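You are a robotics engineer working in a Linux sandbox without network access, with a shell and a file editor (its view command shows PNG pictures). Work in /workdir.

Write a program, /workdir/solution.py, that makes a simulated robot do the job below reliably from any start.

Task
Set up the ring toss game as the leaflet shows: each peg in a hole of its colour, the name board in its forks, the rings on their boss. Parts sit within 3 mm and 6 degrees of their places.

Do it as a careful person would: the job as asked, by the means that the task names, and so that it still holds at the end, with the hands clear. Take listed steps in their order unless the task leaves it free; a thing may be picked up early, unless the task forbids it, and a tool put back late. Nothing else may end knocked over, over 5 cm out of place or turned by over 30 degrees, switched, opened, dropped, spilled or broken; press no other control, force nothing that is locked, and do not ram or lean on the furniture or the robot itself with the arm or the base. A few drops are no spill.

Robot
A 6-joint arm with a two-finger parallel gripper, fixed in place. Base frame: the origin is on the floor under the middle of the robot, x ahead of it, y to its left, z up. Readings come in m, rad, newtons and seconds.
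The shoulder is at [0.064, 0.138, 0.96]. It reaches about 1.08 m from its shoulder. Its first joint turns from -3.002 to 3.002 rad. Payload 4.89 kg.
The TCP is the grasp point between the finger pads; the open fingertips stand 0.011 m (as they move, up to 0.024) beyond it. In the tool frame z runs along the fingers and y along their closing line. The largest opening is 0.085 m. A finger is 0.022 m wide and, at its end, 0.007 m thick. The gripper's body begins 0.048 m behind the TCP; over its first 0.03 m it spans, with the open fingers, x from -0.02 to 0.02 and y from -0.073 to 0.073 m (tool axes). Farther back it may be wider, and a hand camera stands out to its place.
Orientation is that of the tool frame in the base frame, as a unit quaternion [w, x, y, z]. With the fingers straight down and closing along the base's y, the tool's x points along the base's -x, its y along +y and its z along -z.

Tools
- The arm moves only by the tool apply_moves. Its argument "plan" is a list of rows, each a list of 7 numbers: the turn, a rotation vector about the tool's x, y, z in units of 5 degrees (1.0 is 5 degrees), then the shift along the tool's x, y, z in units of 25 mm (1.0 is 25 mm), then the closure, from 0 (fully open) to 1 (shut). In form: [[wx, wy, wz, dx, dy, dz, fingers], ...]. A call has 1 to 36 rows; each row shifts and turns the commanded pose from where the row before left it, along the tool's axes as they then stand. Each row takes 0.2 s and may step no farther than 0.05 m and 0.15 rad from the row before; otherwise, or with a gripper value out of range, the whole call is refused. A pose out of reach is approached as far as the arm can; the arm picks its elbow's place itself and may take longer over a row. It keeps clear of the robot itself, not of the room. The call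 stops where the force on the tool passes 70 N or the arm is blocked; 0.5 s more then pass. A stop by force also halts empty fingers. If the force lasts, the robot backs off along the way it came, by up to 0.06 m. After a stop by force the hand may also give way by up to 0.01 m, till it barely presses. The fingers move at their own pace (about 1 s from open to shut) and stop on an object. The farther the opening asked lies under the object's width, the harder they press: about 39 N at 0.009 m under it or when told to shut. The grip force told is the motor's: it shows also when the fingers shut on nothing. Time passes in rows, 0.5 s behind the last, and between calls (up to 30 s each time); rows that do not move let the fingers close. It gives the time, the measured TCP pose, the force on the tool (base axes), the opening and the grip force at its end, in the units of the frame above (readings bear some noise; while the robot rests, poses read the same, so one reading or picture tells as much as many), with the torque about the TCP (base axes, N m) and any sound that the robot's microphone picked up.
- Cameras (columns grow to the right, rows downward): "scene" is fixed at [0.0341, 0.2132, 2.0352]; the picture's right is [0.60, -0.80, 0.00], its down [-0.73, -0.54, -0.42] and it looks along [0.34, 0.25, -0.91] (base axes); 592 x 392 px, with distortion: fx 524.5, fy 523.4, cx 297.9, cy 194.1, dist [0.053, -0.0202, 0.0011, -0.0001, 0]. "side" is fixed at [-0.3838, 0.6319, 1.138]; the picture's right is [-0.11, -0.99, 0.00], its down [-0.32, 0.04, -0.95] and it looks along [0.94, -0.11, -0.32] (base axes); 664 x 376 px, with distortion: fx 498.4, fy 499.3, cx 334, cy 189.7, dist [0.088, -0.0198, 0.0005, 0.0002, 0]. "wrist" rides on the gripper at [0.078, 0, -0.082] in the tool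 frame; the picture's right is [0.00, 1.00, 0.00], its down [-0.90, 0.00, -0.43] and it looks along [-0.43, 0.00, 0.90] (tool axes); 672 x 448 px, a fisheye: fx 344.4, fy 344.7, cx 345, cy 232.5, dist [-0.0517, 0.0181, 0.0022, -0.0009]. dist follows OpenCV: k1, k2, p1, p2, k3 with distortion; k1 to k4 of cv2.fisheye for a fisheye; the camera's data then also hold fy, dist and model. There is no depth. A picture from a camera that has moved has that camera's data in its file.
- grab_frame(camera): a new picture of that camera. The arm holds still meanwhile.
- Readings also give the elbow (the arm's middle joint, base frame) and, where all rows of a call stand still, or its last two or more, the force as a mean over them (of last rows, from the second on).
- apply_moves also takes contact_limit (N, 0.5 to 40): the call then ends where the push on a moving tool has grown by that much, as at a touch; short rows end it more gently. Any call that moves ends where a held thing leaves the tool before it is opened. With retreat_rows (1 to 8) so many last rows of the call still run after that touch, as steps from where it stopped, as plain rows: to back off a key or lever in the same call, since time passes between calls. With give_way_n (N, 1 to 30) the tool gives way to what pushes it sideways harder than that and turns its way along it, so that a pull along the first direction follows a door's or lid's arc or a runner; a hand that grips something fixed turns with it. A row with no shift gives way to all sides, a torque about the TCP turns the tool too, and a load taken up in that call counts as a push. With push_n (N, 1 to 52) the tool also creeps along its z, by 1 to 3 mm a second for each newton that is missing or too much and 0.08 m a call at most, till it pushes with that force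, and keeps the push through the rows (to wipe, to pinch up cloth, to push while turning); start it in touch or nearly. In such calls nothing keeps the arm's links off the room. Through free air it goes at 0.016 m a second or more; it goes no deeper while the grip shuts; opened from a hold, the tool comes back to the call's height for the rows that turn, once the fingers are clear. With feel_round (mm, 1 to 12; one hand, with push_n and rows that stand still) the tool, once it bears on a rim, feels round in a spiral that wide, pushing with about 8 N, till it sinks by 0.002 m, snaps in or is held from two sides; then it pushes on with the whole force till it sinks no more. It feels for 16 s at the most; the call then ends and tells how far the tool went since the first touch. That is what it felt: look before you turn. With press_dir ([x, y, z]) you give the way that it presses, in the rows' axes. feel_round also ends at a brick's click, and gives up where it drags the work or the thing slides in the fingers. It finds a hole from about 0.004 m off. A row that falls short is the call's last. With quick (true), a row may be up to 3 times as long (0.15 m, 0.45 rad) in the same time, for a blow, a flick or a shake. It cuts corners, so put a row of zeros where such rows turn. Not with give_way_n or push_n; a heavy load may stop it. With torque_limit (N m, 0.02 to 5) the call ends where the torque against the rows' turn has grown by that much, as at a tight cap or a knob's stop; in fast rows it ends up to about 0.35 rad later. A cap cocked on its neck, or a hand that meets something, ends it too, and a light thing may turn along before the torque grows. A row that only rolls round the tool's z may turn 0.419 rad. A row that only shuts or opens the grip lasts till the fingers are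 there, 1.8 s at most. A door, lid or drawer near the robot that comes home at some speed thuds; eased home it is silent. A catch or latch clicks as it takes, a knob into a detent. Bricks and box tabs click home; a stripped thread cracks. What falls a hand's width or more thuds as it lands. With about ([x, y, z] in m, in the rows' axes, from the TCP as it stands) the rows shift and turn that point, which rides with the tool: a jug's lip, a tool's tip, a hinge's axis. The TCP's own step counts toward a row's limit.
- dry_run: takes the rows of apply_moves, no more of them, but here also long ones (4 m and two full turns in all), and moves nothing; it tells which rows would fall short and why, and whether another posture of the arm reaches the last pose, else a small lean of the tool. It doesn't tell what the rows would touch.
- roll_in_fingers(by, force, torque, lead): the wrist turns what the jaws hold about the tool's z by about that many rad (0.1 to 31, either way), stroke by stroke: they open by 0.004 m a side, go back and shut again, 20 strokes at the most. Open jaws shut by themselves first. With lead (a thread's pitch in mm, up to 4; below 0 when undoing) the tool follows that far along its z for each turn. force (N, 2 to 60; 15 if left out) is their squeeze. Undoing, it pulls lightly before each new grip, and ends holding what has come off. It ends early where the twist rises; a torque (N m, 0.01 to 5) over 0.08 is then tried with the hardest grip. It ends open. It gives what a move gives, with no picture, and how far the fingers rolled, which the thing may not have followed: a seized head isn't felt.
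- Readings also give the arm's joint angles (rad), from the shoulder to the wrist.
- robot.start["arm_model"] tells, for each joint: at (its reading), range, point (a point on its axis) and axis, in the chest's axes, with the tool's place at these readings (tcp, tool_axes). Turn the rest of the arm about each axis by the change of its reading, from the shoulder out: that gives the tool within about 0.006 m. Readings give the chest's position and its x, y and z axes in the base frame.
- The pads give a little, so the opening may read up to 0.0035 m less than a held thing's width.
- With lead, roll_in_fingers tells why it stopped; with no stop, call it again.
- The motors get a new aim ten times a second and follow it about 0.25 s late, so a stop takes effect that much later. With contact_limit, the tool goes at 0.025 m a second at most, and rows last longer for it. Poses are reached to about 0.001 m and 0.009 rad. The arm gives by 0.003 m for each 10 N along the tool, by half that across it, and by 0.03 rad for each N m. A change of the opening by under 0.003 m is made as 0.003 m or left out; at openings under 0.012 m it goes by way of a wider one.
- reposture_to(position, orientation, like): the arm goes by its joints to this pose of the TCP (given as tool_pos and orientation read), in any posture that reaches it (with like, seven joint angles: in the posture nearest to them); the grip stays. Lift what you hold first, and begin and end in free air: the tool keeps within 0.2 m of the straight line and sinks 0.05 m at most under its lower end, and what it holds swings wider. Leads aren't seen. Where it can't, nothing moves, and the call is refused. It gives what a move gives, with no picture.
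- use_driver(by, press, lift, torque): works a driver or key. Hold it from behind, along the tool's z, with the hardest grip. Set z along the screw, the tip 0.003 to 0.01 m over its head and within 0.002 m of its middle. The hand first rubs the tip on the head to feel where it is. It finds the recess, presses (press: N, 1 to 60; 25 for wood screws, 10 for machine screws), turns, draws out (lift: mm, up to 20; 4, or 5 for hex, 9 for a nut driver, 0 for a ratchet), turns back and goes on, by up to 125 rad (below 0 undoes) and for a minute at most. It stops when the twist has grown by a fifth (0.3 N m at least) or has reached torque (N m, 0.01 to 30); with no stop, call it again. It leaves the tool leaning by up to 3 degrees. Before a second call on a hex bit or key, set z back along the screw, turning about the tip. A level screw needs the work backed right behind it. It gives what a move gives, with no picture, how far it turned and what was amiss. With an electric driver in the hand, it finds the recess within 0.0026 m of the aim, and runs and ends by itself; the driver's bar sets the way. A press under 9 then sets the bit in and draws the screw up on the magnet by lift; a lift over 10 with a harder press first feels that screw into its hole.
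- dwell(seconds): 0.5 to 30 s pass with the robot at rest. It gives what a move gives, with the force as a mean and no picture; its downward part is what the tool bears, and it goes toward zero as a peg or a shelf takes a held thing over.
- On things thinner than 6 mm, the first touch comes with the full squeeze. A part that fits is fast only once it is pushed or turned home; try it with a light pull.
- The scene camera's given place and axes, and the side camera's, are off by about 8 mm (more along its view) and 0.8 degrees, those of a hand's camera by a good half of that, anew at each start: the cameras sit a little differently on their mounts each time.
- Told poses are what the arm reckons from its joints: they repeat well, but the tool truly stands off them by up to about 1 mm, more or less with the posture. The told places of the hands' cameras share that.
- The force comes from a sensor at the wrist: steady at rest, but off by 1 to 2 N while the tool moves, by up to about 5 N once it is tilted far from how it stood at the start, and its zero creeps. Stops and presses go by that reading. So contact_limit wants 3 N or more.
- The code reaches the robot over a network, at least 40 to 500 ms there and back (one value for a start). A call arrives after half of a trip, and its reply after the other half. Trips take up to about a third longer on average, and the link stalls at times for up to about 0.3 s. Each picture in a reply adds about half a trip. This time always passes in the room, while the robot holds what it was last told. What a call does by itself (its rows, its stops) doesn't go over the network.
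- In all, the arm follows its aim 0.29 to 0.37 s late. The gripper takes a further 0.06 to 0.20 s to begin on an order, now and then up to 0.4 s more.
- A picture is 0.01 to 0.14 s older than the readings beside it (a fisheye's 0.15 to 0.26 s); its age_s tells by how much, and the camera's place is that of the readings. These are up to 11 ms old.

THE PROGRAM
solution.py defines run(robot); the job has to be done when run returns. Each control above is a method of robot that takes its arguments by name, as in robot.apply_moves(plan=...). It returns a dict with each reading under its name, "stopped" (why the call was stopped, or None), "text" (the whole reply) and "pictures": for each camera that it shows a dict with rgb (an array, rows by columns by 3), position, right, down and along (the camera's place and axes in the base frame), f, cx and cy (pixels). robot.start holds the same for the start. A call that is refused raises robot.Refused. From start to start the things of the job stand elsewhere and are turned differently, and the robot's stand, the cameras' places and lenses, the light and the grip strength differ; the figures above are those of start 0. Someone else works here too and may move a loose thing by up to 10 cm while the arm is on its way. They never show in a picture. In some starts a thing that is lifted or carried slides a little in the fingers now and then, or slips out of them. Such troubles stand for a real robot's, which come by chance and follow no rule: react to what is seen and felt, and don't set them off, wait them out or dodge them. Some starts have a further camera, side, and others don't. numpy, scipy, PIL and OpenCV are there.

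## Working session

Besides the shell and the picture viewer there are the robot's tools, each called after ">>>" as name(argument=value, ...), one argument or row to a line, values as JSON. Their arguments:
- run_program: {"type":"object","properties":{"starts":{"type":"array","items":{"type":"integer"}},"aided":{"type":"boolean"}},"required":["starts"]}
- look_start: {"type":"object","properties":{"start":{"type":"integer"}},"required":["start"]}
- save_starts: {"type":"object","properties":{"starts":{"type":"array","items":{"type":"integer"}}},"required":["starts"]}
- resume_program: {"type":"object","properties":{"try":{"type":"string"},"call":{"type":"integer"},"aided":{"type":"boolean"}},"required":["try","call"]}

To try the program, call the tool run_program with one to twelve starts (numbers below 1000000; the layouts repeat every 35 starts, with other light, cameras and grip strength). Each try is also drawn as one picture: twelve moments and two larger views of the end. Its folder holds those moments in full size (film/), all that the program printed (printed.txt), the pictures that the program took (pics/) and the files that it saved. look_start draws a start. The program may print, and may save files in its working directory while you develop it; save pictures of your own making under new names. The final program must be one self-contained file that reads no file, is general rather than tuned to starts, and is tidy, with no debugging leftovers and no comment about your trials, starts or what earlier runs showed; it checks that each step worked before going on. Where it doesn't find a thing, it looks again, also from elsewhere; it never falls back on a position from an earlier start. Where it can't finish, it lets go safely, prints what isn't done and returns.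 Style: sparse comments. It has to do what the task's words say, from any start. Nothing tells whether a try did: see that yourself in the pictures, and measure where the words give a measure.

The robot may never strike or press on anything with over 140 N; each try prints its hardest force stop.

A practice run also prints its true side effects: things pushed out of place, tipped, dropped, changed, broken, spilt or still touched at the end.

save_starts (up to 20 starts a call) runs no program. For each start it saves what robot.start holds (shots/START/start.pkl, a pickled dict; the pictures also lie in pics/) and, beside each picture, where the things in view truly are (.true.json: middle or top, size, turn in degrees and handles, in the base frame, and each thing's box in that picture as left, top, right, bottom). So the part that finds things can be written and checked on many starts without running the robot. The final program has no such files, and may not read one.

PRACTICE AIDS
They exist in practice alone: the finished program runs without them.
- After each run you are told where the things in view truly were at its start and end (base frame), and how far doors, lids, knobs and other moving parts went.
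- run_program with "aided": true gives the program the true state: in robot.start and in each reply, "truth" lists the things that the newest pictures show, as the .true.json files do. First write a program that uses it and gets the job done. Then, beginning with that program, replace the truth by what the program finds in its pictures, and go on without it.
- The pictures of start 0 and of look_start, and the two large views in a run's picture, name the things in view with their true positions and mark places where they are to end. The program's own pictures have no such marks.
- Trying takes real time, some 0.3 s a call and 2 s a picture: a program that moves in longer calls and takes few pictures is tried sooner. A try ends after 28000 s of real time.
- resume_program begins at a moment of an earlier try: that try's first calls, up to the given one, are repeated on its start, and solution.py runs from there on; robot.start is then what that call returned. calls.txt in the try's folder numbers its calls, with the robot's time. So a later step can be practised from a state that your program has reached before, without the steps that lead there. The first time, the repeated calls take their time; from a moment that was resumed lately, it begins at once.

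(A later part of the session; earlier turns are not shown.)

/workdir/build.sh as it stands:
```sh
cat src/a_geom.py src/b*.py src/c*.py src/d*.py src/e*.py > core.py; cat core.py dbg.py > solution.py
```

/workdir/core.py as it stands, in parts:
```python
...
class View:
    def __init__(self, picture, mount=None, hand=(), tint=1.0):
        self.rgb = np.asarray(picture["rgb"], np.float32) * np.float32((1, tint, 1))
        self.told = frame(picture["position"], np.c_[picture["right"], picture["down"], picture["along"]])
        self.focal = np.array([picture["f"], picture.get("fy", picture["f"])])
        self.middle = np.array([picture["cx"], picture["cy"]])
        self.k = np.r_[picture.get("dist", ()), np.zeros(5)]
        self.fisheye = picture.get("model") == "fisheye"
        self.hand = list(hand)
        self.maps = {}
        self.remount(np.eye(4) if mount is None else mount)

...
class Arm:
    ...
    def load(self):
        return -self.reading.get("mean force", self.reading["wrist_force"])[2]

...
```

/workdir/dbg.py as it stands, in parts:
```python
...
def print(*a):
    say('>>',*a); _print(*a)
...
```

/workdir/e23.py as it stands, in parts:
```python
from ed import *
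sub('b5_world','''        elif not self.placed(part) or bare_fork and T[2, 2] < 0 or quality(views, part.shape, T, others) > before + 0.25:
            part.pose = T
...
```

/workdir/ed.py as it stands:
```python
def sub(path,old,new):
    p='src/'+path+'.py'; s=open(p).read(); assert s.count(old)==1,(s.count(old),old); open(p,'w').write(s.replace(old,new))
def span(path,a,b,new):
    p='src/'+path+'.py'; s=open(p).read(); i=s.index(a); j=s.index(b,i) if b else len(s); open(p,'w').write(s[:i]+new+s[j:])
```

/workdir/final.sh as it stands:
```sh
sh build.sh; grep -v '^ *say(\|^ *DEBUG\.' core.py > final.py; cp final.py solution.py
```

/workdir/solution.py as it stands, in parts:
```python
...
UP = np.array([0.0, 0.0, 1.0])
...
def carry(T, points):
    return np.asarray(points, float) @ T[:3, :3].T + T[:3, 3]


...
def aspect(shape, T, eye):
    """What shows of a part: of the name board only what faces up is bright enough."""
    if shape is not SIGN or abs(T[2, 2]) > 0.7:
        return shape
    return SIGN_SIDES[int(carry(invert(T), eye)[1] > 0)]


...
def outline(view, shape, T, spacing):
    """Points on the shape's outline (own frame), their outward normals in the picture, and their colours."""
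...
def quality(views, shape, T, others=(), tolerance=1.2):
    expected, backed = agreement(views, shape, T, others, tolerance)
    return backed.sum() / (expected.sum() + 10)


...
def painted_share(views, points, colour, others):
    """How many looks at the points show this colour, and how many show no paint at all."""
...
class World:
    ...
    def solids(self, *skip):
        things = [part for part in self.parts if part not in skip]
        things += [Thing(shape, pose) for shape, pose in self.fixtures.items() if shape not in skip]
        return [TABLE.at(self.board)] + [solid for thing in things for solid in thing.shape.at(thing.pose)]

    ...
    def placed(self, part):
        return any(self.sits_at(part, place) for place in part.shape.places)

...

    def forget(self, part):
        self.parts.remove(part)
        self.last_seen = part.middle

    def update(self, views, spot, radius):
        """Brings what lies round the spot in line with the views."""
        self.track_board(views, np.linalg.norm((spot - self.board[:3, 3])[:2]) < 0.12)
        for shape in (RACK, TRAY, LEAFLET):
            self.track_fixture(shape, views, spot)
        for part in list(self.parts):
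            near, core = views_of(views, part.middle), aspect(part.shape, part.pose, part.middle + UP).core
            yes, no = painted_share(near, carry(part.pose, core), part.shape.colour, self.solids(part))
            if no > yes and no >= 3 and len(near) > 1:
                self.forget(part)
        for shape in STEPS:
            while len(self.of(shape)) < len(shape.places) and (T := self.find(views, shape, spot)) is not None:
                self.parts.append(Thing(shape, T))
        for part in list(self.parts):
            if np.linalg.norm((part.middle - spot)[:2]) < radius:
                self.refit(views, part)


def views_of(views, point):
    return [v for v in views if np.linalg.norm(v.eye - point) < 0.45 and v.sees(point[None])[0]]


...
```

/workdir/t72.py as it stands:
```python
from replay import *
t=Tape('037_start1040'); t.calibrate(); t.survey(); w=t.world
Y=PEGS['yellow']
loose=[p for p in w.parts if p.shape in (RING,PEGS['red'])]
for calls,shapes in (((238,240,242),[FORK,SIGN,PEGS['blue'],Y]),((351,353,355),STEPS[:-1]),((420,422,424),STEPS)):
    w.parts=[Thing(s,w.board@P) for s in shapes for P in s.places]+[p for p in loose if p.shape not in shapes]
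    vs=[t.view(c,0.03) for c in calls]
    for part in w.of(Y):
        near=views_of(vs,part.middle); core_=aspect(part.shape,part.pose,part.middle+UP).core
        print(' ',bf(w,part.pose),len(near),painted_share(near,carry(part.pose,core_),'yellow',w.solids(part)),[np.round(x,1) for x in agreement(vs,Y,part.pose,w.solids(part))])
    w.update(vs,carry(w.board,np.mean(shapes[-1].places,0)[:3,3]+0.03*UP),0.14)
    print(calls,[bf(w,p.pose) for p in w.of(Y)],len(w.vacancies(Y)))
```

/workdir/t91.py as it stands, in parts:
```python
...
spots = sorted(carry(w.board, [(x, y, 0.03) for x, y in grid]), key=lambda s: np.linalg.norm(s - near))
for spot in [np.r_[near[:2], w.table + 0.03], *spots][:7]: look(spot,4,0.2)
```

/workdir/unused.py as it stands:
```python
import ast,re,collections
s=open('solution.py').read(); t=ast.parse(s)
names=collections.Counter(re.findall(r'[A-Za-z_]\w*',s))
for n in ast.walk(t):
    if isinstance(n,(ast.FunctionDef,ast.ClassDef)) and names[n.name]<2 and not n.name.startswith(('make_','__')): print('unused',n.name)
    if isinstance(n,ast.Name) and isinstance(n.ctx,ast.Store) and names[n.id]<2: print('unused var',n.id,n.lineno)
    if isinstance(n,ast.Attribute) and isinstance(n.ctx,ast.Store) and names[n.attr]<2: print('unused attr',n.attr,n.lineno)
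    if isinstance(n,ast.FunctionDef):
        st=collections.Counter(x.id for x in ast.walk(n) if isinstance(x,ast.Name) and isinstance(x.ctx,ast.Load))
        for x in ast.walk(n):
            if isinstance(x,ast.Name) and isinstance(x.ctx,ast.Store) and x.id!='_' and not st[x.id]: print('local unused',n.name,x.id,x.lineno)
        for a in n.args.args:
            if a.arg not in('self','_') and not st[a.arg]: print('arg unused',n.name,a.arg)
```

```bash
cd /workdir && cat > t93.py <<'E'
import pickle,numpy as np
D=pickle.load(open('p1.pkl','rb'))+pickle.load(open('p2.pkl','rb'))
for name in ('fork','name board','blue peg','yellow peg','red peg','ring'):
    for present in (True,False):
        R=[d for d in D if d[3]==name and d[5]==present and d[8]>1]
        if not R: continue
        q=np.array([d[7]/(d[6]+10) for d in R]); paint=np.array([d[10]>d[9] and d[10]>=3 for d in R]); e=np.array([d[6] for d in R])
        print(name,present,len(R),'paint fires',paint.sum(),'q pct',np.round(np.percentile(q,[0,1,5,50,95,99,100]),2),'q when fires',np.round(np.sort(q[paint])[[0,-1]] if paint.any() else [],2), 'fires&q>.2',(paint&(q>0.2)).sum(),'>.25',(paint&(q>0.25)).sum(),'>.3',(paint&(q>0.3)).sum(),'outline rule',((e>20)&(q<0.1)).sum())
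for d in D:
    if d[5] and d[8]>1 and (d[10]>0.6*d[9] and d[10]>=2 or d[7]/(d[6]+10)<0.25): print(d[:5],d[6],round(d[7]/(d[6]+10),2),d[8],round(d[9],1),round(d[10],1))
E
python t93.py
```

```text
fork True 306 paint fires 0 q pct [0.19 0.24 0.29 0.54 0.7  0.74 0.75] q when fires [] fires&q>.2 0 >.25 0 >.3 0 outline rule 0
name board True 119 paint fires 0 q pct [0.   0.16 0.47 0.85 0.92 0.94 0.95] q when fires [] fires&q>.2 0 >.25 0 >.3 0 outline rule 0
name board False 28 paint fires 11 q pct [0.01 0.01 0.01 0.04 0.1  0.12 0.13] q when fires [0.01 0.08] fires&q>.2 0 >.25 0 >.3 0 outline rule 26
blue peg True 320 paint fires 1 q pct [0.32 0.54 0.62 0.76 0.85 0.87 0.87] q when fires [0.35 0.35] fires&q>.2 1 >.25 1 >.3 1 outline rule 0
blue peg False 142 paint fires 142 q pct [0. 0. 0. 0. 0. 0. 0.] q when fires [0. 0.] fires&q>.2 0 >.25 0 >.3 0 outline rule 142
yellow peg True 229 paint fires 3 q pct [0.   0.41 0.51 0.72 0.79 0.81 0.84] q when fires [0.   0.49] fires&q>.2 1 >.25 1 >.3 1 outline rule 2
yellow peg False 225 paint fires 205 q pct [0. 0. 0. 0. 0. 0. 0.] q when fires [0. 0.] fires&q>.2 0 >.25 0 >.3 0 outline rule 225
red peg True 160 paint fires 2 q pct [0.   0.25 0.54 0.65 0.73 0.75 0.77] q when fires [0.   0.01] fires&q>.2 0 >.25 0 >.3 0 outline rule 2
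red peg False 322 paint fires 206 q pct [0.   0.   0.   0.   0.   0.   0.01] q when fires [0.   0.01] fires&q>.2 0 >.25 0 >.3 0 outline rule 321
ring True 81 paint fires 0 q pct [0.   0.   0.   0.59 0.86 0.89 0.89] q when fires [] fires&q>.2 0 >.25 0 >.3 0 outline rule 0
ring False 320 paint fires 320 q pct [0.   0.   0.   0.   0.01 0.04 0.07] q when fires [0.   0.07] fires&q>.2 0 >.25 0 >.3 0 outline rule 320
('026_start1020', 426, 4, 'fork', 0) 93 0.24 2 3.0 0.0
('026_start1020', 518, 5, 'blue peg', 2) 51 0.48 2 4.0 3.0
('026_start1020', 518, 5, 'ring', 1) 0 0.0 3 0.0 0.0
('037_start1046', 274, 3, 'fork', 0) 98 0.24 2 3.0 0.0
('037_start1046', 367, 4, 'red peg', 1) 32 0.0 3 0.0 3.0
('037_start1046', 436, 5, 'red peg', 1) 34 0.01 2 2.0 4.0
('037_start1046', 436, 5, 'ring', 1) 0 0.0 3 0.0 0.0
('042_start1047', 380, 5, 'ring', 1) 0 0.0 3 0.0 0.0
('042_start1048', 434, 5, 'ring', 1) 0 0.0 3 0.0 0.0
('042_start1050', 420, 5, 'ring', 1) 0 0.0 3 0.0 0.0
('042_start1051', 407, 5, 'blue peg', 2) 44 0.32 2 3.0 3.0
('042_start1051', 407, 5, 'ring', 1) 0 0.0 3 0.0 0.0
('042_start1052', 481, 5, 'name board', 0) 0 0.0 2 0.0 0.0
('042_start1052', 481, 5, 'ring', 1) 0 0.0 3 0.0 0.0
('042_start1053', 389, 4, 'name board', 0) 258 0.12 3 5.0 0.0
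('042_start1053', 464, 5, 'blue peg', 2) 51 0.55 2 4.0 3.0
('042_start1053', 464, 5, 'ring', 1) 0 0.0 3 0.0 0.0
('042_start1054', 422, 5, 'blue peg', 2) 53 0.35 2 3.0 4.0
('042_start1054', 422, 5, 'ring', 1) 0 0.0 3 0.0 0.0
('042_start1055', 372, 5, 'ring', 1) 0 0.0 3 0.0 0.0
('042_start1056', 385, 5, 'yellow peg', 0) 40 0.46 2 4.0 3.0
('042_start1056', 385, 5, 'ring', 1) 0 0.0 3 0.0 0.0
('042_start1057', 403, 5, 'ring', 1) 0 0.0 3 0.0 0.0
('042_start1080', 428, 5, 'yellow peg', 0) 35 0.47 2 4.0 3.0
('042_start1080', 428, 5, 'ring', 1) 0 0.0 3 0.0 0.0
('042_start1081', 390, 5, 'ring', 1) 0 0.0 3 0.0 0.0
('026_start1013', 464, 5, 'ring', 1) 0 0.0 3 0.0 0.0
('028_start1027', 170, 2, 'fork', 0) 97 0.22 2 3.0 0.0
('028_start1027', 238, 3, 'fork', 0) 97 0.19 3 6.0 0.0
('028_start1027', 304, 4, 'fork', 0) 98 0.21 3 6.0 0.0
('028_start1027', 370, 5, 'ring', 1) 0 0.0 3 0.0 0.0
('043_start1058', 409, 5, 'ring', 1) 0 0.0 3 0.0 0.0
('043_start1059', 438, 5, 'ring', 1) 0 0.0 3 0.0 0.0
('043_start1060', 390, 5, 'yellow peg', 0) 36 0.47 2 4.0 3.0
('043_start1060', 390, 5, 'ring', 1) 0 0.0 3 0.0 0.0
('043_start1061', 427, 5, 'ring', 1) 0 0.0 3 0.0 0.0
('043_start1062', 372, 5, 'ring', 1) 0 0.0 3 0.0 0.0
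('043_start1063', 400, 5, 'yellow peg', 0) 38 0.4 2 4.0 3.0
('043_start1063', 400, 5, 'ring', 1) 0 0.0 3 0.0 0.0
('043_start1064', 403, 5, 'ring', 1) 0 0.0 3 0.0 0.0
('043_start1065', 266, 3, 'fork', 0) 84 0.24 2 3.0 0.0
('043_start1065', 379, 4, 'yellow peg', 2) 49 0.49 3 2.9 3.0
('043_start1065', 488, 5, 'ring', 0) 60 0.18 3 0.0 0.0
('043_start1065', 488, 5, 'ring', 1) 0 0.0 3 0.0 0.0
('043_start1066', 384, 5, 'ring', 1) 0 0.0 3 0.0 0.0
('043_start1067', 401, 5, 'ring', 1) 0 0.0 3 0.0 0.0
('043_start1068', 579, 3, 'yellow peg', 1) 70 0.0 3 0.0 5.0
('043_start1068', 775, 4, 'yellow peg', 1) 55 0.0 3 0.0 3.0
('043_start1075', 416, 5, 'ring', 1) 0 0.0 3 0.0 0.0
```

```bash
cd /workdir && export OMP_NUM_THREADS=1 && cp -r src src_v44 && python - <<'E'
from ed import sub
sub('b5_world','''        for part in list(self.parts):
            near, core = views_of(views, part.middle), aspect(part.shape, part.pose, part.middle + UP).core
            yes, no = painted_share(near, carry(part.pose, core), part.shape.colour, self.solids(part))
            if no > yes and no >= 3 and len(near) > 1:
                self.forget(part)
''','''        for part in list(self.parts):
            if self.gone(views_of(views, part.middle), part):
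                self.forget(part)
''')
sub('b5_world','''    def forget(self, part):
''','''    def gone(self, views, part):
        """Whether the part's colour is missing; glare may bleach a placed part, which then keeps its outline."""
        core, others = aspect(part.shape, part.pose, part.middle + UP).core, self.solids(part)
        yes, no = painted_share(views, carry(part.pose, core), part.shape.colour, others)
        missing = no > yes and no >= 3 and len(views) > 1
        return missing and not (self.placed(part) and quality(views, part.shape, part.pose, others) > 0.18)

    def forget(self, part):
''')
sub('b2_view','''        self.rgb = np.asarray(picture["rgb"], np.float32) * np.float32((1, tint, 1))
''','''        self.rgb = np.array(picture["rgb"], np.float32)
        self.rgb[..., 1] = np.interp(self.rgb[..., 1], (0, 220, 255), (0, 220 * tint, 255))
''')
E
sh build.sh; cp good_042.py solution.py; sed -i 's/\[:7\]: look/[:13]: look/' t91.py; python t91.py on > o91a.txt 2>&1 & python t72.py > o72.txt 2>&1; wait; cat o91a.txt o72.txt
```

```text
0.4764275756725195 0.9805255748474895 [ 1.2742538   0.15651213 -3.47228903] [257.41848642 540.54963398 719.94510768]
12 [0, 0, 0, 0, 0, 3] []
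16 [1, 0, 0, 0, 1, 3] []
20 [1, 1, 3, 2, 3, 3] ['[-111.    62.3   10.', '[-34.9  -9.6  10. ] ']
24 [2, 1, 3, 2, 3, 3] ['[-111.    62.3   10.', '[-34.9  -9.6  10. ] ']
28 [2, 1, 3, 3, 3, 3] ['[-111.    62.3   10.', '[-34.9  -9.6  10. ] ', '[ 40.4 -80.6  10. ] ']
32 [2, 1, 3, 3, 3, 3] ['[-111.    62.3   10.', '[-34.9  -9.6  10. ] ', '[ 40.4 -80.6  10. ] ']
36 [2, 1, 3, 3, 3, 3] ['[-111.    62.3   10.', '[-34.9  -9.6  10. ] ', '[ 40.4 -80.6  10. ] ']
40 [2, 1, 3, 3, 3, 3] ['[-111.    62.3   10.', '[-34.9  -9.6  10. ] ', '[ 40.4 -80.6  10. ] ']
44 [2, 1, 3, 3, 3, 3] ['[-111.    62.3   10.', '[-34.9  -9.6  10. ] ', '[ 40.4 -80.6  10. ] ']
48 [2, 1, 3, 3, 3, 3] ['[-111.    62.3   10.', '[-34.9  -9.6  10. ] ', '[ 40.4 -80.6  10. ] ']
52 [2, 1, 3, 3, 3, 3] ['[-111.    62.3   10.', '[-34.9  -9.6  10. ] ', '[ 40.4 -80.6  10. ] ']
56 [2, 1, 3, 3, 3, 3] ['[-111.    62.3   10.', '[-34.9  -9.6  10. ] ', '[ 40.4 -80.6  10. ] ']
60 [2, 1, 3, 3, 3, 3] ['[-111.    62.3   10.', '[-34.9  -9.6  10. ] ', '[ 40.4 -80.6  10. ] ']
64 [2, 1, 3, 3, 3, 3] ['[-111.    62.3   10.', '[-34.9  -9.6  10. ] ', '[ 40.4 -80.6  10. ] ']
68 [2, 1, 3, 3, 3, 3] ['[-111.    62.3   10.', '[-34.9  -9.6  10. ] ', '[ 40.4 -80.6  10. ] ']
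  xyz [-110.   62.   10.] axis [0. 0. 1.] 3 (np.float64(5.0), np.float64(0.0)) [array([24, 14,  2]), array([22.3, 13.8,  1.9])]
  xyz [-35. -10.  10.] axis [0. 0. 1.] 3 (np.float32(1.0), np.float32(2.0)) [array([18, 18, 18]), array([0. , 0. , 3.2])]
  xyz [ 40. -82.  10.] axis [0. 0. 1.] 2 (np.float64(2.0), np.float64(0.0)) [array([22, 12,  8]), array([19.5,  9.5,  7.9])]
(238, 240, 242) ['xyz [-110.   62.   10.] axis [0. 0. 1.]', 'xyz [ 40. -82.  10.] axis [0. 0. 1.]'] 1
  xyz [-110.   62.   10.] axis [0. 0. 1.] 3 (np.float32(5.0), np.float32(0.0)) [array([20, 26, 16]), array([18.7, 21.5, 13.6])]
  xyz [-35. -10.  10.] axis [0. 0. 1.] 3 (np.float32(0.0), np.float32(3.0)) [array([18, 18, 18]), array([0. , 0. , 0.1])]
  xyz [ 40. -82.  10.] axis [0. 0. 1.] 3 (np.float64(6.0), np.float64(0.0)) [array([25,  0, 26]), array([21.1,  0. , 23. ])]
(351, 353, 355) ['xyz [-110.   62.   10.] axis [0. 0. 1.]', 'xyz [ 40. -82.  10.] axis [0. 0. 1.]', 'xyz [-34.1  15.4  32. ] axis [ 0.56 -0.83  0.  ]'] 1
  xyz [-110.   62.   10.] axis [0. 0. 1.] 1 (np.float32(2.0), np.float32(0.0)) [array([21,  0,  0]), array([19.5,  0. ,  0. ])]
  xyz [-35. -10.  10.] axis [0. 0. 1.] 1 (np.float32(0.0), np.float32(2.0)) [array([27,  0,  0]), array([0., 0., 0.])]
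  xyz [ 40. -82.  10.] axis [0. 0. 1.] 3 (np.float64(6.0), np.float64(0.0)) [array([29, 20,  0]), array([17.9, 14.1,  0. ])]
(420, 422, 424) ['xyz [-110.   62.   10.] axis [0. 0. 1.]', 'xyz [-35. -10.  10.] axis [0. 0. 1.]', 'xyz [ 40. -82.  10.] axis [0. 0. 1.]'] 0
```

```bash
cd /workdir && sh final.sh && python unused.py; awk 'length>120' solution.py; grep -n 'say(\|DEBUG\|truth' solution.py; wc -l solution.py; python -c "import solution"
```

```text
1882 solution.py
```

>>> run_program(
  starts=[1069,1070,1071,1072,1073,1074,1076,1077,1078,1079,1100,1103],
)

```text
start 1069: the program ran to its end; ended at 1064 s after 435 calls; force stops 0; side effects: none; picture: runs/045_start1069/film.png
truly, at the start (base frame, m): ring toss board middle [0.393, 0.6, 0.754], turned -48.0 degrees; yellow peg middle [0.254, 0.785, 0.768], turned -45.0 degrees; blue peg middle [0.29, 0.82, 0.775], turned -45.0 degrees; red peg middle [0.188, 0.915, 0.752], turned 166.0 degrees; red peg middle [0.327, 0.776, 0.742], turned 39.0 degrees; yellow peg middle [0.219, 0.82, 0.768], turned -45.0 degrees; blue peg middle [0.254, 0.856, 0.775], turned -45.0 degrees; blue peg middle [0.219, 0.891, 0.775], turned -45.0 degrees; red peg middle [0.128, 0.748, 0.728], turned -45.0 degrees; yellow peg middle [0.184, 0.856, 0.768], turned -45.0 degrees; green fork post middle [0.568, 0.478, 0.765], turned 125.0 degrees; green fork post middle [0.686, 0.375, 0.766], turned -45.0 degrees; name board middle [0.703, 0.463, 0.758], turned -45.0 degrees; orange ring middle [0.54, 0.417, 0.734], turned -45.0 degrees; orange ring middle [0.599, 0.359, 0.734], turned -45.0 degrees; orange ring middle [0.658, 0.3, 0.734], turned -45.0 degrees
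truly, at the end (base frame, m): ring toss board middle [0.393, 0.6, 0.754], turned -48.0 degrees; yellow peg middle [0.359, 0.516, 0.77], turned -84.0 degrees; blue peg middle [0.259, 0.628, 0.777], turned -70.0 degrees; red peg middle [0.466, 0.612, 0.762], turned 141.0 degrees; red peg middle [0.308, 0.571, 0.762], turned 127.0 degrees; yellow peg middle [0.363, 0.62, 0.77], turned -84.0 degrees; blue peg middle [0.412, 0.564, 0.777], turned -83.0 degrees; blue peg middle [0.416, 0.667, 0.777], turned -52.0 degrees; red peg middle [0.313, 0.676, 0.762], turned 107.0 degrees; yellow peg middle [0.366, 0.723, 0.77], turned -73.0 degrees; green fork post middle [0.506, 0.64, 0.767], turned 132.0 degrees; green fork post middle [0.4, 0.76, 0.767], turned -48.0 degrees; name board middle [0.453, 0.7, 0.798], turned -48.0 degrees; orange ring middle [0.412, 0.458, 0.75], turned 22.0 degrees; orange ring middle [0.411, 0.459, 0.762], turned 20.0 degrees; orange ring middle [0.412, 0.458, 0.774], turned -1.0 degrees
Trying again: a red peg was moved.
The game is set up.

start 1070: the program ran to its end; ended at 1388 s after 538 calls; force stops 0; side effects: none; picture: runs/045_start1070/film.png
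truly, at the start (base frame, m): ring toss board middle [0.328, 0.534, 0.754], turned -48.0 degrees; yellow peg middle [0.185, 0.719, 0.768], turned -47.0 degrees; blue peg middle [0.222, 0.753, 0.775], turned -47.0 degrees; red peg middle [0.198, 0.652, 0.743], turned -129.0 degrees; red peg middle [0.114, 0.619, 0.728], turned -46.0 degrees; yellow peg middle [0.151, 0.755, 0.768], turned -47.0 degrees; blue peg middle [0.187, 0.79, 0.775], turned -47.0 degrees; blue peg middle [0.153, 0.826, 0.775], turned -47.0 degrees; red peg middle [0.267, 0.717, 0.742], turned 39.0 degrees; yellow peg middle [0.117, 0.792, 0.768], turned -47.0 degrees; green fork post middle [0.543, 0.442, 0.739], turned 25.0 degrees; green fork post middle [0.615, 0.304, 0.766], turned -45.0 degrees; name board middle [0.633, 0.393, 0.758], turned -45.0 degrees; orange ring middle [0.47, 0.346, 0.734], turned -45.0 degrees; orange ring middle [0.528, 0.288, 0.734], turned -45.0 degrees; orange ring middle [0.587, 0.229, 0.734], turned -45.0 degrees
truly, at the end (base frame, m): ring toss board middle [0.328, 0.534, 0.754], turned -48.0 degrees; yellow peg middle [0.294, 0.449, 0.77], turned -75.0 degrees; blue peg middle [0.347, 0.497, 0.777], turned -76.0 degrees; red peg middle [0.244, 0.504, 0.762], turned -26.0 degrees; red peg middle [0.4, 0.546, 0.762], turned -106.0 degrees; yellow peg middle [0.297, 0.553, 0.77], turned -67.0 degrees; blue peg middle [0.193, 0.56, 0.777], turned -67.0 degrees; blue peg middle [0.35, 0.601, 0.777], turned -15.0 degrees; red peg middle [0.246, 0.608, 0.762], turned 12.0 degrees; yellow peg middle [0.299, 0.657, 0.77], turned -73.0 degrees; green fork post middle [0.333, 0.694, 0.767], turned -48.0 degrees; green fork post middle [0.441, 0.576, 0.767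], turned -48.0 degrees; name board middle [0.387, 0.634, 0.798], turned -48.0 degrees; orange ring middle [0.348, 0.393, 0.75], turned 32.0 degrees; orange ring middle [0.347, 0.393, 0.762], turned 34.0 degrees; orange ring middle [0.348, 0.392, 0.774], turned 9.0 degrees
Trying again: a blue peg slipped out of the fingers.
Trying again: something is in the way of a blue peg.
Trying again: something is in the way of a blue peg.
The game is set up.

start 1071: the program ran to its end; ended at 1294 s after 511 calls; force stops 0; side effects: none; picture: runs/045_start1071/film.png
truly, at the start (base frame, m): ring toss board middle [0.328, 0.62, 0.754], turned -44.0 degrees; yellow peg middle [0.184, 0.785, 0.768], turned -45.0 degrees; blue peg middle [0.219, 0.82, 0.775], turned -45.0 degrees; red peg middle [0.211, 0.73, 0.753], turned 111.0 degrees; red peg middle [0.269, 0.865, 0.728], turned -43.0 degrees; yellow peg middle [0.148, 0.82, 0.768], turned -45.0 degrees; blue peg middle [0.184, 0.856, 0.775], turned -45.0 degrees; blue peg middle [0.148, 0.891, 0.775], turned -45.0 degrees; red peg middle [0.221, 0.883, 0.752], turned -76.0 degrees; yellow peg middle [0.113, 0.856, 0.768], turned -45.0 degrees; green fork post middle [0.515, 0.496, 0.765], turned -99.0 degrees; green fork post middle [0.615, 0.375, 0.766], turned -45.0 degrees; name board middle [0.633, 0.463, 0.758], turned -45.0 degrees; orange ring middle [0.469, 0.417, 0.734], turned -45.0 degrees; orange ring middle [0.528, 0.359, 0.734], turned -45.0 degrees; orange ring middle [0.587, 0.3, 0.734], turned -45.0 degrees
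truly, at the end (base frame, m): ring toss board middle [0.329, 0.62, 0.754], turned -44.0 degrees; yellow peg middle [0.3, 0.534, 0.77], turned -78.0 degrees; blue peg middle [0.193, 0.638, 0.777], turned -55.0 degrees; red peg middle [0.243, 0.689, 0.762], turned 105.0 degrees; red peg middle [0.246, 0.585, 0.762], turned -14.0 degrees; yellow peg middle [0.296, 0.637, 0.77], turned -63.0 degrees; blue peg middle [0.35, 0.585, 0.777], turned -71.0 degrees; blue peg middle [0.347, 0.689, 0.777], turned -66.0 degrees; red peg middle [0.4, 0.637, 0.762], turned -89.0 degrees; yellow peg middle [0.293, 0.741, 0.77], turned -66.0 degrees; green fork post middle [0.438, 0.669, 0.767], turned -44.0 degrees; green fork post middle [0.324, 0.781, 0.767], turned -44.0 degrees; name board middle [0.381, 0.725, 0.798], turned -44.0 degrees; orange ring middle [0.357, 0.481, 0.75], turned 26.0 degrees; orange ring middle [0.357, 0.481, 0.762], turned 31.0 degrees; orange ring middle [0.357, 0.481, 0.774], turned -6.0 degrees
Trying again: something is in the way of a name board.
The game is set up.

start 1072: the program ran to its end; ended at 982 s after 399 calls; force stops 0; side effects: none; picture: runs/045_start1072/film.png
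truly, at the start (base frame, m): ring toss board middle [0.429, 0.636, 0.754], turned -46.0 degrees; yellow peg middle [0.29, 0.82, 0.768], turned -45.0 degrees; blue peg middle [0.325, 0.856, 0.775], turned -45.0 degrees; red peg middle [0.255, 0.98, 0.752], turned 169.0 degrees; red peg middle [0.348, 0.798, 0.743], turned 69.0 degrees; yellow peg middle [0.255, 0.856, 0.768], turned -45.0 degrees; blue peg middle [0.29, 0.891, 0.775], turned -45.0 degrees; blue peg middle [0.255, 0.926, 0.775], turned -45.0 degrees; red peg middle [0.388, 0.849, 0.74], turned 163.0 degrees; yellow peg middle [0.219, 0.891, 0.768], turned -45.0 degrees; green fork post middle [0.598, 0.522, 0.765], turned 34.0 degrees; green fork post middle [0.723, 0.409, 0.766], turned -45.0 degrees; name board middle [0.741, 0.498, 0.758], turned -45.0 degrees; orange ring middle [0.578, 0.452, 0.734], turned -45.0 degrees; orange ring middle [0.636, 0.393, 0.734], turned -45.0 degrees; orange ring middle [0.694, 0.334, 0.734], turned -45.0 degrees
truly, at the end (base frame, m): ring toss board middle [0.429, 0.635, 0.754], turned -46.0 degrees; yellow peg middle [0.397, 0.55, 0.77], turned -79.0 degrees; blue peg middle [0.449, 0.6, 0.777], turned -81.0 degrees; red peg middle [0.346, 0.604, 0.762], turned 151.0 degrees; red peg middle [0.346, 0.708, 0.762], turned 76.0 degrees; yellow peg middle [0.398, 0.654, 0.77], turned -72.0 degrees; blue peg middle [0.449, 0.704, 0.777], turned -72.0 degrees; blue peg middle [0.293, 0.658, 0.777], turned -47.0 degrees; red peg middle [0.501, 0.649, 0.762], turned -59.0 degrees; yellow peg middle [0.397, 0.758, 0.77], turned -70.0 degrees; green fork post middle [0.43, 0.795, 0.767], turned 133.0 degrees; green fork post middle [0.541, 0.68, 0.767], turned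 -46.0 degrees; name board middle [0.486, 0.737, 0.798], turned -46.0 degrees; orange ring middle [0.453, 0.495, 0.75], turned 24.0 degrees; orange ring middle [0.453, 0.495, 0.762], turned 27.0 degrees; orange ring middle [0.453, 0.495, 0.774], turned -3.0 degrees
The game is set up.

start 1073: the program ran to its end; ended at 893 s after 389 calls; force stops 0; side effects: none; picture: runs/045_start1073/film.png
truly, at the start (base frame, m): ring toss board middle [0.31, 0.59, 0.754], turned -48.0 degrees; yellow peg middle [0.184, 0.785, 0.768], turned -45.0 degrees; blue peg middle [0.219, 0.82, 0.775], turned -45.0 degrees; red peg middle [0.18, 0.702, 0.745], turned 160.0 degrees; red peg middle [0.113, 0.785, 0.76], turned -45.0 degrees; yellow peg middle [0.148, 0.82, 0.768], turned -45.0 degrees; blue peg middle [0.184, 0.856, 0.775], turned -45.0 degrees; blue peg middle [0.148, 0.891, 0.775], turned -45.0 degrees; red peg middle [0.053, 0.851, 0.752], turned -89.0 degrees; yellow peg middle [0.113, 0.856, 0.768], turned -45.0 degrees; green fork post middle [0.513, 0.467, 0.765], turned -113.0 degrees; green fork post middle [0.615, 0.375, 0.766], turned -45.0 degrees; name board middle [0.633, 0.463, 0.758], turned -45.0 degrees; orange ring middle [0.47, 0.417, 0.734], turned -45.0 degrees; orange ring middle [0.528, 0.359, 0.734], turned -45.0 degrees; orange ring middle [0.587, 0.3, 0.734], turned -45.0 degrees
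truly, at the end (base frame, m): ring toss board middle [0.31, 0.59, 0.754], turned -48.0 degrees; yellow peg middle [0.279, 0.61, 0.77], turned -58.0 degrees; blue peg middle [0.33, 0.553, 0.777], turned -73.0 degrees; red peg middle [0.382, 0.602, 0.762], turned -38.0 degrees; red peg middle [0.225, 0.561, 0.762], turned -62.0 degrees; yellow peg middle [0.276, 0.506, 0.77], turned -62.0 degrees; blue peg middle [0.176, 0.617, 0.777], turned -62.0 degrees; blue peg middle [0.332, 0.657, 0.777], turned -67.0 degrees; red peg middle [0.229, 0.666, 0.762], turned -100.0 degrees; yellow peg middle [0.282, 0.713, 0.77], turned -70.0 degrees; green fork post middle [0.316, 0.75, 0.767], turned -48.0 degrees; green fork post middle [0.423, 0.632, 0.767], turned -48.0 degrees; name board middle [0.37, 0.691, 0.798], turned -48.0 degrees; orange ring middle [0.33, 0.45, 0.75], turned 26.0 degrees; orange ring middle [0.329, 0.449, 0.762], turned 24.0 degrees; orange ring middle [0.33, 0.449, 0.774], turned -7.0 degrees
The game is set up.

start 1074: the program ran to its end; ended at 920 s after 389 calls; force stops 0; side effects: none; picture: runs/045_start1074/film.png
truly, at the start (base frame, m): ring toss board middle [0.362, 0.567, 0.754], turned -47.0 degrees; yellow peg middle [0.254, 0.785, 0.768], turned -45.0 degrees; blue peg middle [0.29, 0.82, 0.775], turned -45.0 degrees; red peg middle [0.191, 0.723, 0.752], turned 101.0 degrees; red peg middle [0.184, 0.785, 0.76], turned -45.0 degrees; yellow peg middle [0.219, 0.82, 0.768], turned -45.0 degrees; blue peg middle [0.254, 0.856, 0.775], turned -45.0 degrees; blue peg middle [0.219, 0.891, 0.775], turned -45.0 degrees; red peg middle [0.333, 0.781, 0.741], turned 159.0 degrees; yellow peg middle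 [0.184, 0.856, 0.768], turned -45.0 degrees; green fork post middle [0.615, 0.446, 0.766], turned -45.0 degrees; green fork post middle [0.686, 0.375, 0.766], turned -45.0 degrees; name board middle [0.703, 0.463, 0.758], turned -45.0 degrees; orange ring middle [0.54, 0.417, 0.734], turned -45.0 degrees; orange ring middle [0.599, 0.359, 0.734], turned -45.0 degrees; orange ring middle [0.658, 0.3, 0.734], turned -45.0 degrees
truly, at the end (base frame, m): ring toss board middle [0.362, 0.567, 0.754], turned -47.0 degrees; yellow peg middle [0.328, 0.482, 0.77], turned -84.0 degrees; blue peg middle [0.382, 0.531, 0.777], turned -75.0 degrees; red peg middle [0.435, 0.58, 0.762], turned 80.0 degrees; red peg middle [0.28, 0.642, 0.762], turned -47.0 degrees; yellow peg middle [0.331, 0.586, 0.77], turned -65.0 degrees; blue peg middle [0.227, 0.593, 0.777], turned -65.0 degrees; blue peg middle [0.384, 0.635, 0.777], turned -69.0 degrees; red peg middle [0.278, 0.538, 0.762], turned -130.0 degrees; yellow peg middle [0.333, 0.69, 0.77], turned -70.0 degrees; green fork post middle [0.475, 0.61, 0.767], turned -48.0 degrees; green fork post middle [0.367, 0.728, 0.767], turned -47.0 degrees; name board middle [0.421, 0.669, 0.798], turned -48.0 degrees; orange ring middle [0.383, 0.426, 0.75], turned 27.0 degrees; orange ring middle [0.383, 0.426, 0.762], turned 33.0 degrees; orange ring middle [0.383, 0.425, 0.774], turned -3.0 degrees
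The game is set up.

start 1076: the program ran to its end; ended at 960 s after 422 calls; force stops 0; side effects: none; picture: runs/045_start1076/film.png
truly, at the start (base frame, m): ring toss board middle [0.327, 0.536, 0.754], turned -42.0 degrees; yellow peg middle [0.219, 0.75, 0.768], turned -45.0 degrees; blue peg middle [0.255, 0.785, 0.775], turned -45.0 degrees; red peg middle [0.259, 0.878, 0.728], turned -35.0 degrees; red peg middle [0.236, 0.688, 0.745], turned 158.0 degrees; yellow peg middle [0.184, 0.785, 0.768], turned -45.0 degrees; blue peg middle [0.219, 0.82, 0.775], turned -45.0 degrees; blue peg middle [0.184, 0.856, 0.775], turned -45.0 degrees; red peg middle [0.129, 0.715, 0.752], turned 3.0 degrees; yellow peg middle [0.148, 0.82, 0.768], turned -45.0 degrees; green fork post middle [0.58, 0.41, 0.766], turned -45.0 degrees; green fork post middle [0.651, 0.339, 0.766], turned -45.0 degrees; name board middle [0.668, 0.428, 0.758], turned -45.0 degrees; orange ring middle [0.505, 0.382, 0.734], turned -45.0 degrees; orange ring middle [0.564, 0.323, 0.734], turned -45.0 degrees; orange ring middle [0.622, 0.264, 0.734], turned -45.0 degrees
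truly, at the end (base frame, m): ring toss board middle [0.327, 0.536, 0.754], turned -42.0 degrees; yellow peg middle [0.302, 0.448, 0.77], turned -78.0 degrees; blue peg middle [0.191, 0.548, 0.777], turned -57.0 degrees; red peg middle [0.246, 0.499, 0.762], turned 46.0 degrees; red peg middle [0.238, 0.602, 0.762], turned 140.0 degrees; yellow peg middle [0.294, 0.552, 0.77], turned -77.0 degrees; blue peg middle [0.342, 0.605, 0.777], turned -67.0 degrees; blue peg middle [0.349, 0.501, 0.777], turned -67.0 degrees; red peg middle [0.398, 0.556, 0.762], turned -16.0 degrees; yellow peg middle [0.286, 0.656, 0.77], turned -60.0 degrees; green fork post middle [0.434, 0.589, 0.767], turned -42.0 degrees; green fork post middle [0.316, 0.696, 0.767], turned -42.0 degrees; name board middle [0.376, 0.642, 0.798], turned -42.0 degrees; orange ring middle [0.362, 0.398, 0.75], turned -51.0 degrees; orange ring middle [0.362, 0.398, 0.762], turned 30.0 degrees; orange ring middle [0.361, 0.398, 0.774], turned 3.0 degrees
The game is set up.

start 1077: the program ran to its end; ended at 1008 s after 443 calls; force stops 0; side effects: none; picture: runs/045_start1077/film.png
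truly, at the start (base frame, m): ring toss board middle [0.431, 0.565, 0.754], turned -44.0 degrees; yellow peg middle [0.29, 0.754, 0.768], turned -46.0 degrees; blue peg middle [0.326, 0.789, 0.775], turned -46.0 degrees; red peg middle [0.309, 0.691, 0.742], turned 36.0 degrees; red peg middle [0.251, 0.661, 0.752], turned 120.0 degrees; yellow peg middle [0.256, 0.789, 0.768], turned -46.0 degrees; blue peg middle [0.291, 0.824, 0.775], turned -46.0 degrees; blue peg middle [0.256, 0.86, 0.775], turned -46.0 degrees; red peg middle [0.129, 0.75, 0.728], turned -50.0 degrees; yellow peg middle [0.221, 0.825, 0.768], turned -46.0 degrees; green fork post middle [0.566, 0.455, 0.73], turned 13.0 degrees; green fork post middle [0.721, 0.34, 0.766], turned -45.0 degrees; name board middle [0.739, 0.428, 0.758], turned -45.0 degrees; orange ring middle [0.575, 0.381, 0.734], turned -45.0 degrees; orange ring middle [0.634, 0.323, 0.734], turned -45.0 degrees; orange ring middle [0.693, 0.265, 0.734], turned -45.0 degrees
truly, at the end (base frame, m): ring toss board middle [0.431, 0.565, 0.754], turned -44.0 degrees; yellow peg middle [0.399, 0.582, 0.77], turned -81.0 degrees; blue peg middle [0.448, 0.634, 0.777], turned -79.0 degrees; red peg middle [0.345, 0.634, 0.762], turned 16.0 degrees; red peg middle [0.349, 0.531, 0.762], turned 108.0 degrees; yellow peg middle [0.394, 0.686, 0.77], turned -81.0 degrees; blue peg middle [0.295, 0.582, 0.777], turned -74.0 degrees; blue peg middle [0.453, 0.53, 0.777], turned -64.0 degrees; red peg middle [0.502, 0.582, 0.762], turned -74.0 degrees; yellow peg middle [0.402, 0.478, 0.77], turned -61.0 degrees; green fork post middle [0.426, 0.725, 0.767], turned -44.0 degrees; green fork post middle [0.541, 0.614, 0.767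], turned -44.0 degrees; name board middle [0.483, 0.67, 0.798], turned -44.0 degrees; orange ring middle [0.46, 0.426, 0.75], turned 29.0 degrees; orange ring middle [0.46, 0.426, 0.762], turned 27.0 degrees; orange ring middle [0.46, 0.426, 0.774], turned 5.0 degrees
The game is set up.

start 1078: the program ran to its end; ended at 1042 s after 398 calls; force stops 0; side effects: none; picture: runs/045_start1078/film.png
truly, at the start (base frame, m): ring toss board middle [0.328, 0.622, 0.754], turned -41.0 degrees; yellow peg middle [0.205, 0.836, 0.768], turned -50.0 degrees; blue peg middle [0.243, 0.868, 0.775], turned -50.0 degrees; red peg middle [0.167, 0.804, 0.76], turned -50.0 degrees; red peg middle [0.135, 0.842, 0.76], turned -50.0 degrees; yellow peg middle [0.173, 0.874, 0.768], turned -50.0 degrees; blue peg middle [0.211, 0.906, 0.775], turned -50.0 degrees; blue peg middle [0.179, 0.945, 0.775], turned -50.0 degrees; red peg middle [0.103, 0.88, 0.76], turned -50.0 degrees; yellow peg middle [0.141, 0.912, 0.768], turned -50.0 degrees; green fork post middle [0.455, 0.348, 0.757], turned 50.0 degrees; green fork post middle [0.65, 0.41, 0.766], turned -45.0 degrees; name board middle [0.668, 0.499, 0.758], turned -45.0 degrees; orange ring middle [0.505, 0.453, 0.734], turned -45.0 degrees; orange ring middle [0.563, 0.394, 0.734], turned -45.0 degrees; orange ring middle [0.622, 0.335, 0.734], turned -45.0 degrees
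truly, at the end (base frame, m): ring toss board middle [0.328, 0.622, 0.754], turned -41.0 degrees; yellow peg middle [0.304, 0.534, 0.77], turned -79.0 degrees; blue peg middle [0.351, 0.589, 0.777], turned -77.0 degrees; red peg middle [0.399, 0.642, 0.762], turned -79.0 degrees; red peg middle [0.238, 0.687, 0.762], turned -64.0 degrees; yellow peg middle [0.295, 0.638, 0.77], turned -76.0 degrees; blue peg middle [0.191, 0.633, 0.777], turned -50.0 degrees; blue peg middle [0.342, 0.692, 0.777], turned -66.0 degrees; red peg middle [0.247, 0.584, 0.762], turned -57.0 degrees; yellow peg middle [0.286, 0.741, 0.77], turned -57.0 degrees; green fork post middle [0.315, 0.782, 0.767], turned 139.0 degrees; green fork post middle [0.436, 0.677, 0.767], turned -41.0 degrees; name board middle [0.375, 0.73, 0.798], turned -41.0 degrees; orange ring middle [0.363, 0.484, 0.75], turned -56.0 degrees; orange ring middle [0.365, 0.484, 0.762], turned 33.0 degrees; orange ring middle [0.364, 0.484, 0.774], turned 3.0 degrees
Trying again: a ring was moved.
The game is set up.

start 1079: the program ran to its end; ended at 871 s after 396 calls; force stops 0; side effects: none; picture: runs/045_start1079/film.png
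truly, at the start (base frame, m): ring toss board middle [0.502, 0.562, 0.754], turned -43.0 degrees; yellow peg middle [0.36, 0.75, 0.768], turned -45.0 degrees; blue peg middle [0.396, 0.785, 0.775], turned -45.0 degrees; red peg middle [0.247, 0.834, 0.752], turned -118.0 degrees; red peg middle [0.415, 0.723, 0.743], turned 18.0 degrees; yellow peg middle [0.325, 0.785, 0.768], turned -45.0 degrees; blue peg middle [0.36, 0.82, 0.775], turned -45.0 degrees; blue peg middle [0.325, 0.856, 0.775], turned -45.0 degrees; red peg middle [0.331, 0.906, 0.752], turned 106.0 degrees; yellow peg middle [0.29, 0.82, 0.768], turned -45.0 degrees; green fork post middle [0.68, 0.44, 0.739], turned 97.0 degrees; green fork post middle [0.792, 0.34, 0.766], turned -45.0 degrees; name board middle [0.81, 0.428, 0.758], turned -45.0 degrees; orange ring middle [0.644, 0.379, 0.734], turned -44.0 degrees; orange ring middle [0.705, 0.323, 0.734], turned -45.0 degrees; orange ring middle [0.764, 0.265, 0.734], turned -45.0 degrees
truly, at the end (base frame, m): ring toss board middle [0.502, 0.562, 0.754], turned -43.0 degrees; yellow peg middle [0.475, 0.475, 0.77], turned -84.0 degrees; blue peg middle [0.366, 0.578, 0.777], turned -75.0 degrees; red peg middle [0.415, 0.63, 0.762], turned -130.0 degrees; red peg middle [0.574, 0.58, 0.762], turned 164.0 degrees; yellow peg middle [0.464, 0.683, 0.77], turned -71.0 degrees; blue peg middle [0.525, 0.528, 0.777], turned -90.0 degrees; blue peg middle [0.518, 0.631, 0.777], turned -70.0 degrees; red peg middle [0.42, 0.527, 0.762], turned 106.0 degrees; yellow peg middle [0.47, 0.579, 0.77], turned -51.0 degrees; green fork post middle [0.495, 0.723, 0.767], turned -43.0 degrees; green fork post middle [0.612, 0.613, 0.767], turned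 -43.0 degrees; name board middle [0.553, 0.668, 0.798], turned -43.0 degrees; orange ring middle [0.534, 0.424, 0.75], turned -37.0 degrees; orange ring middle [0.534, 0.424, 0.762], turned -26.0 degrees; orange ring middle [0.534, 0.424, 0.774], turned -50.0 degrees
The game is set up.

start 1100: the program ran to its end; ended at 981 s after 415 calls; force stops 0; side effects: none; picture: runs/045_start1100/film.png
truly, at the start (base frame, m): ring toss board middle [0.256, 0.54, 0.754], turned -44.0 degrees; yellow peg middle [0.148, 0.75, 0.768], turned -45.0 degrees; blue peg middle [0.184, 0.785, 0.775], turned -45.0 degrees; red peg middle [0.143, 0.666, 0.746], turned -123.0 degrees; red peg middle [0.025, 0.855, 0.728], turned -123.0 degrees; yellow peg middle [0.113, 0.785, 0.768], turned -45.0 degrees; blue peg middle [0.148, 0.82, 0.775], turned -45.0 degrees; blue peg middle [0.113, 0.856, 0.775], turned -45.0 degrees; red peg middle [0.015, 0.717, 0.728], turned -52.0 degrees; yellow peg middle [0.078, 0.82, 0.768], turned -45.0 degrees; green fork post middle [0.542, 0.428, 0.765], turned -42.0 degrees; green fork post middle [0.58, 0.34, 0.766], turned -45.0 degrees; name board middle [0.597, 0.428, 0.758], turned -45.0 degrees; orange ring middle [0.434, 0.382, 0.734], turned -45.0 degrees; orange ring middle [0.493, 0.323, 0.734], turned -45.0 degrees; orange ring middle [0.551, 0.265, 0.734], turned -45.0 degrees
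truly, at the end (base frame, m): ring toss board middle [0.256, 0.54, 0.754], turned -44.0 degrees; yellow peg middle [0.224, 0.558, 0.77], turned -59.0 degrees; blue peg middle [0.277, 0.504, 0.777], turned -79.0 degrees; red peg middle [0.17, 0.609, 0.762], turned -134.0 degrees; red peg middle [0.327, 0.557, 0.762], turned 150.0 degrees; yellow peg middle [0.227, 0.454, 0.77], turned -66.0 degrees; blue peg middle [0.119, 0.558, 0.777], turned -50.0 degrees; blue peg middle [0.274, 0.608, 0.777], turned -77.0 degrees; red peg middle [0.173, 0.506, 0.762], turned -164.0 degrees; yellow peg middle [0.22, 0.661, 0.77], turned -74.0 degrees; green fork post middle [0.251, 0.7, 0.767], turned -45.0 degrees; green fork post middle [0.366, 0.589, 0.767], turned -44.0 degrees; name board middle [0.309, 0.644, 0.798], turned -44.0 degrees; orange ring middle [0.285, 0.401, 0.75], turned 26.0 degrees; orange ring middle [0.283, 0.402, 0.762], turned 31.0 degrees; orange ring middle [0.284, 0.4, 0.774], turned 4.0 degrees
The game is set up.

start 1103: the program ran to its end; ended at 919 s after 402 calls; force stops 0; side effects: none; picture: runs/045_start1103/film.png
truly, at the start (base frame, m): ring toss board middle [0.367, 0.566, 0.754], turned -44.0 degrees; yellow peg middle [0.219, 0.75, 0.768], turned -45.0 degrees; blue peg middle [0.254, 0.785, 0.775], turned -45.0 degrees; red peg middle [0.238, 0.686, 0.742], turned -128.0 degrees; red peg middle [0.284, 0.759, 0.752], turned -30.0 degrees; yellow peg middle [0.184, 0.785, 0.768], turned -45.0 degrees; blue peg middle [0.219, 0.82, 0.775], turned -45.0 degrees; blue peg middle [0.184, 0.856, 0.775], turned -45.0 degrees; red peg middle [0.113, 0.697, 0.728], turned 125.0 degrees; yellow peg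 middle [0.148, 0.82, 0.768], turned -45.0 degrees; green fork post middle [0.562, 0.438, 0.765], turned 108.0 degrees; green fork post middle [0.65, 0.34, 0.766], turned -45.0 degrees; name board middle [0.668, 0.428, 0.758], turned -45.0 degrees; orange ring middle [0.505, 0.382, 0.734], turned -45.0 degrees; orange ring middle [0.564, 0.323, 0.734], turned -45.0 degrees; orange ring middle [0.622, 0.265, 0.734], turned -45.0 degrees
truly, at the end (base frame, m): ring toss board middle [0.367, 0.566, 0.754], turned -44.0 degrees; yellow peg middle [0.34, 0.479, 0.77], turned -78.0 degrees; blue peg middle [0.383, 0.635, 0.777], turned -80.0 degrees; red peg middle [0.285, 0.531, 0.762], turned -13.0 degrees; red peg middle [0.438, 0.584, 0.762], turned -66.0 degrees; yellow peg middle [0.334, 0.583, 0.77], turned -75.0 degrees; blue peg middle [0.23, 0.583, 0.777], turned -59.0 degrees; blue peg middle [0.389, 0.531, 0.777], turned -73.0 degrees; red peg middle [0.28, 0.634, 0.762], turned -104.0 degrees; yellow peg middle [0.329, 0.687, 0.77], turned -74.0 degrees; green fork post middle [0.476, 0.616, 0.767], turned 136.0 degrees; green fork post middle [0.36, 0.726, 0.767], turned -44.0 degrees; name board middle [0.419, 0.67, 0.798], turned -44.0 degrees; orange ring middle [0.397, 0.426, 0.75], turned 32.0 degrees; orange ring middle [0.397, 0.427, 0.762], turned 26.0 degrees; orange ring middle [0.397, 0.426, 0.774], turned 0.0 degrees
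The game is set up.
```

```bash
cd /workdir && cat measure.py; head -c 700 end43.txt; echo; ls runs/045_start1070; cat runs/045_start1070/printed.txt; cat t73.py
```

```text
import numpy as np, sys
from scipy.optimize import least_squares
H={c:[] for c in 'ybr'}
for r in range(3):
    for k in range(3): H['ybr'[(k-r)%3]].append((-110+75*k,62-72*r))
H.update(f=[(-115,112),(45,112)],n=[(-35,112)],o=[(118,-80)])
for line in open(sys.argv[1]):
    v=line.split(); bx,by,a=map(float,v[1:4]); P=np.array(v[4:],float).reshape(15,2); kinds='ybrrybbryffnooo'
    def err(x):
        t=np.radians(x[2]); Q=(P-x[:2])@np.array([[np.cos(t),-np.sin(t)],[np.sin(t),np.cos(t)]])
        idx=[int(np.argmin(np.linalg.norm(np.array(H[k])-q,axis=1))) for k,q in zip(kinds,Q)]
        return np.array([q-H[k][i] for k,q,i in zip(kinds,Q,idx)]),idx
    x=least_squares(lambda x:err(x)[0][:11].ravel(),[bx,by,a],bounds=([bx-.5,by-.5,a-.5],[bx+.5,by+.5,a+.5])).x
    e,idx=err(x); d=np.linalg.norm(e,axis=1)
    print(v[0],'distinct holes',len(set(zip(kinds[:11],idx))),'pegs %.1f forks %.1f name %.1f rings %.1f mm'%(d[:9].max(),d[9:11].max(),d[11],d[12:].max()))
1058 387 517 -47 354 432 409 585 304 487 459 530 356 536 253 542 407 481 305 591 358 640 500 560 391 678 446 619 408 377 409 376 409 376
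1059 437 571 -44 405 588 455 640 351 640 355 536 401 691 301 588 459 536 509 587 410 484 547 620 432 731 490 675 467 432 467 432 467 431
1060 339 539 -49 308 558 357 502 411 550 259 616 303 456 205 567 362 606 254 511 312 663 452 579 347 699 400 639 356 398 357 397 356 398
1061 502 573 -45 468 694 367 593 417 644 574 589 470 591 524 538 521 641 419 539 472 486 613 620 500 734 557 677 529 433 529 433 529 433
1062 357 634 -48 326 654 223 661 273 606 276 709 323 550 376 598 379 702 430 646 329 758 471 677 363 795 417 736 378 494 377 493 376 493
1063 423 641 -4
calls.txt
film
film.png
pics
printed.txt
solution.py
Trying again: a blue peg slipped out of the fingers.
Trying again: something is in the way of a blue peg.
Trying again: something is in the way of a blue peg.
The game is set up.
from replay import *
import glob,os
rows=[]
for run in sorted(os.path.basename(d) for d in glob.glob('runs/'+sys.argv[1])):
    t=Tape(run); t.calibrate(); w=t.world; row=[]
    for c in t.calls[15:]:
        f=t.P[c][0]; v=t.view(c); p=carry(invert(w.board),v.tool[:3,3])
        if (np.abs(p[:2])<BOARD.solids[0].half[:2]+0.005).all() and p[2]<0.175 and np.linalg.norm(v.eye-carry(w.board,(p[0],p[1],0.03)))<0.225:
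            im=cv2.imread(f)[130:400,270:420]; im=cv2.resize(im,(80,144),interpolation=cv2.INTER_AREA); cv2.putText(im,str(c),(2,12),0,0.45,(255,0,255),1); row.append(im)
    lab=np.zeros((144,44,3),np.uint8); cv2.putText(lab,run[-4:],(2,70),0,0.45,(255,255,255),1)
    rows.append(np.hstack([lab]+row)); print(run,len(row))
W=max(r.shape[1] for r in rows)
cv2.imwrite('v/b.png',np.vstack([np.pad(r,((0,0),(0,W-r.shape[1]),(0,0))) for r in rows]))
```

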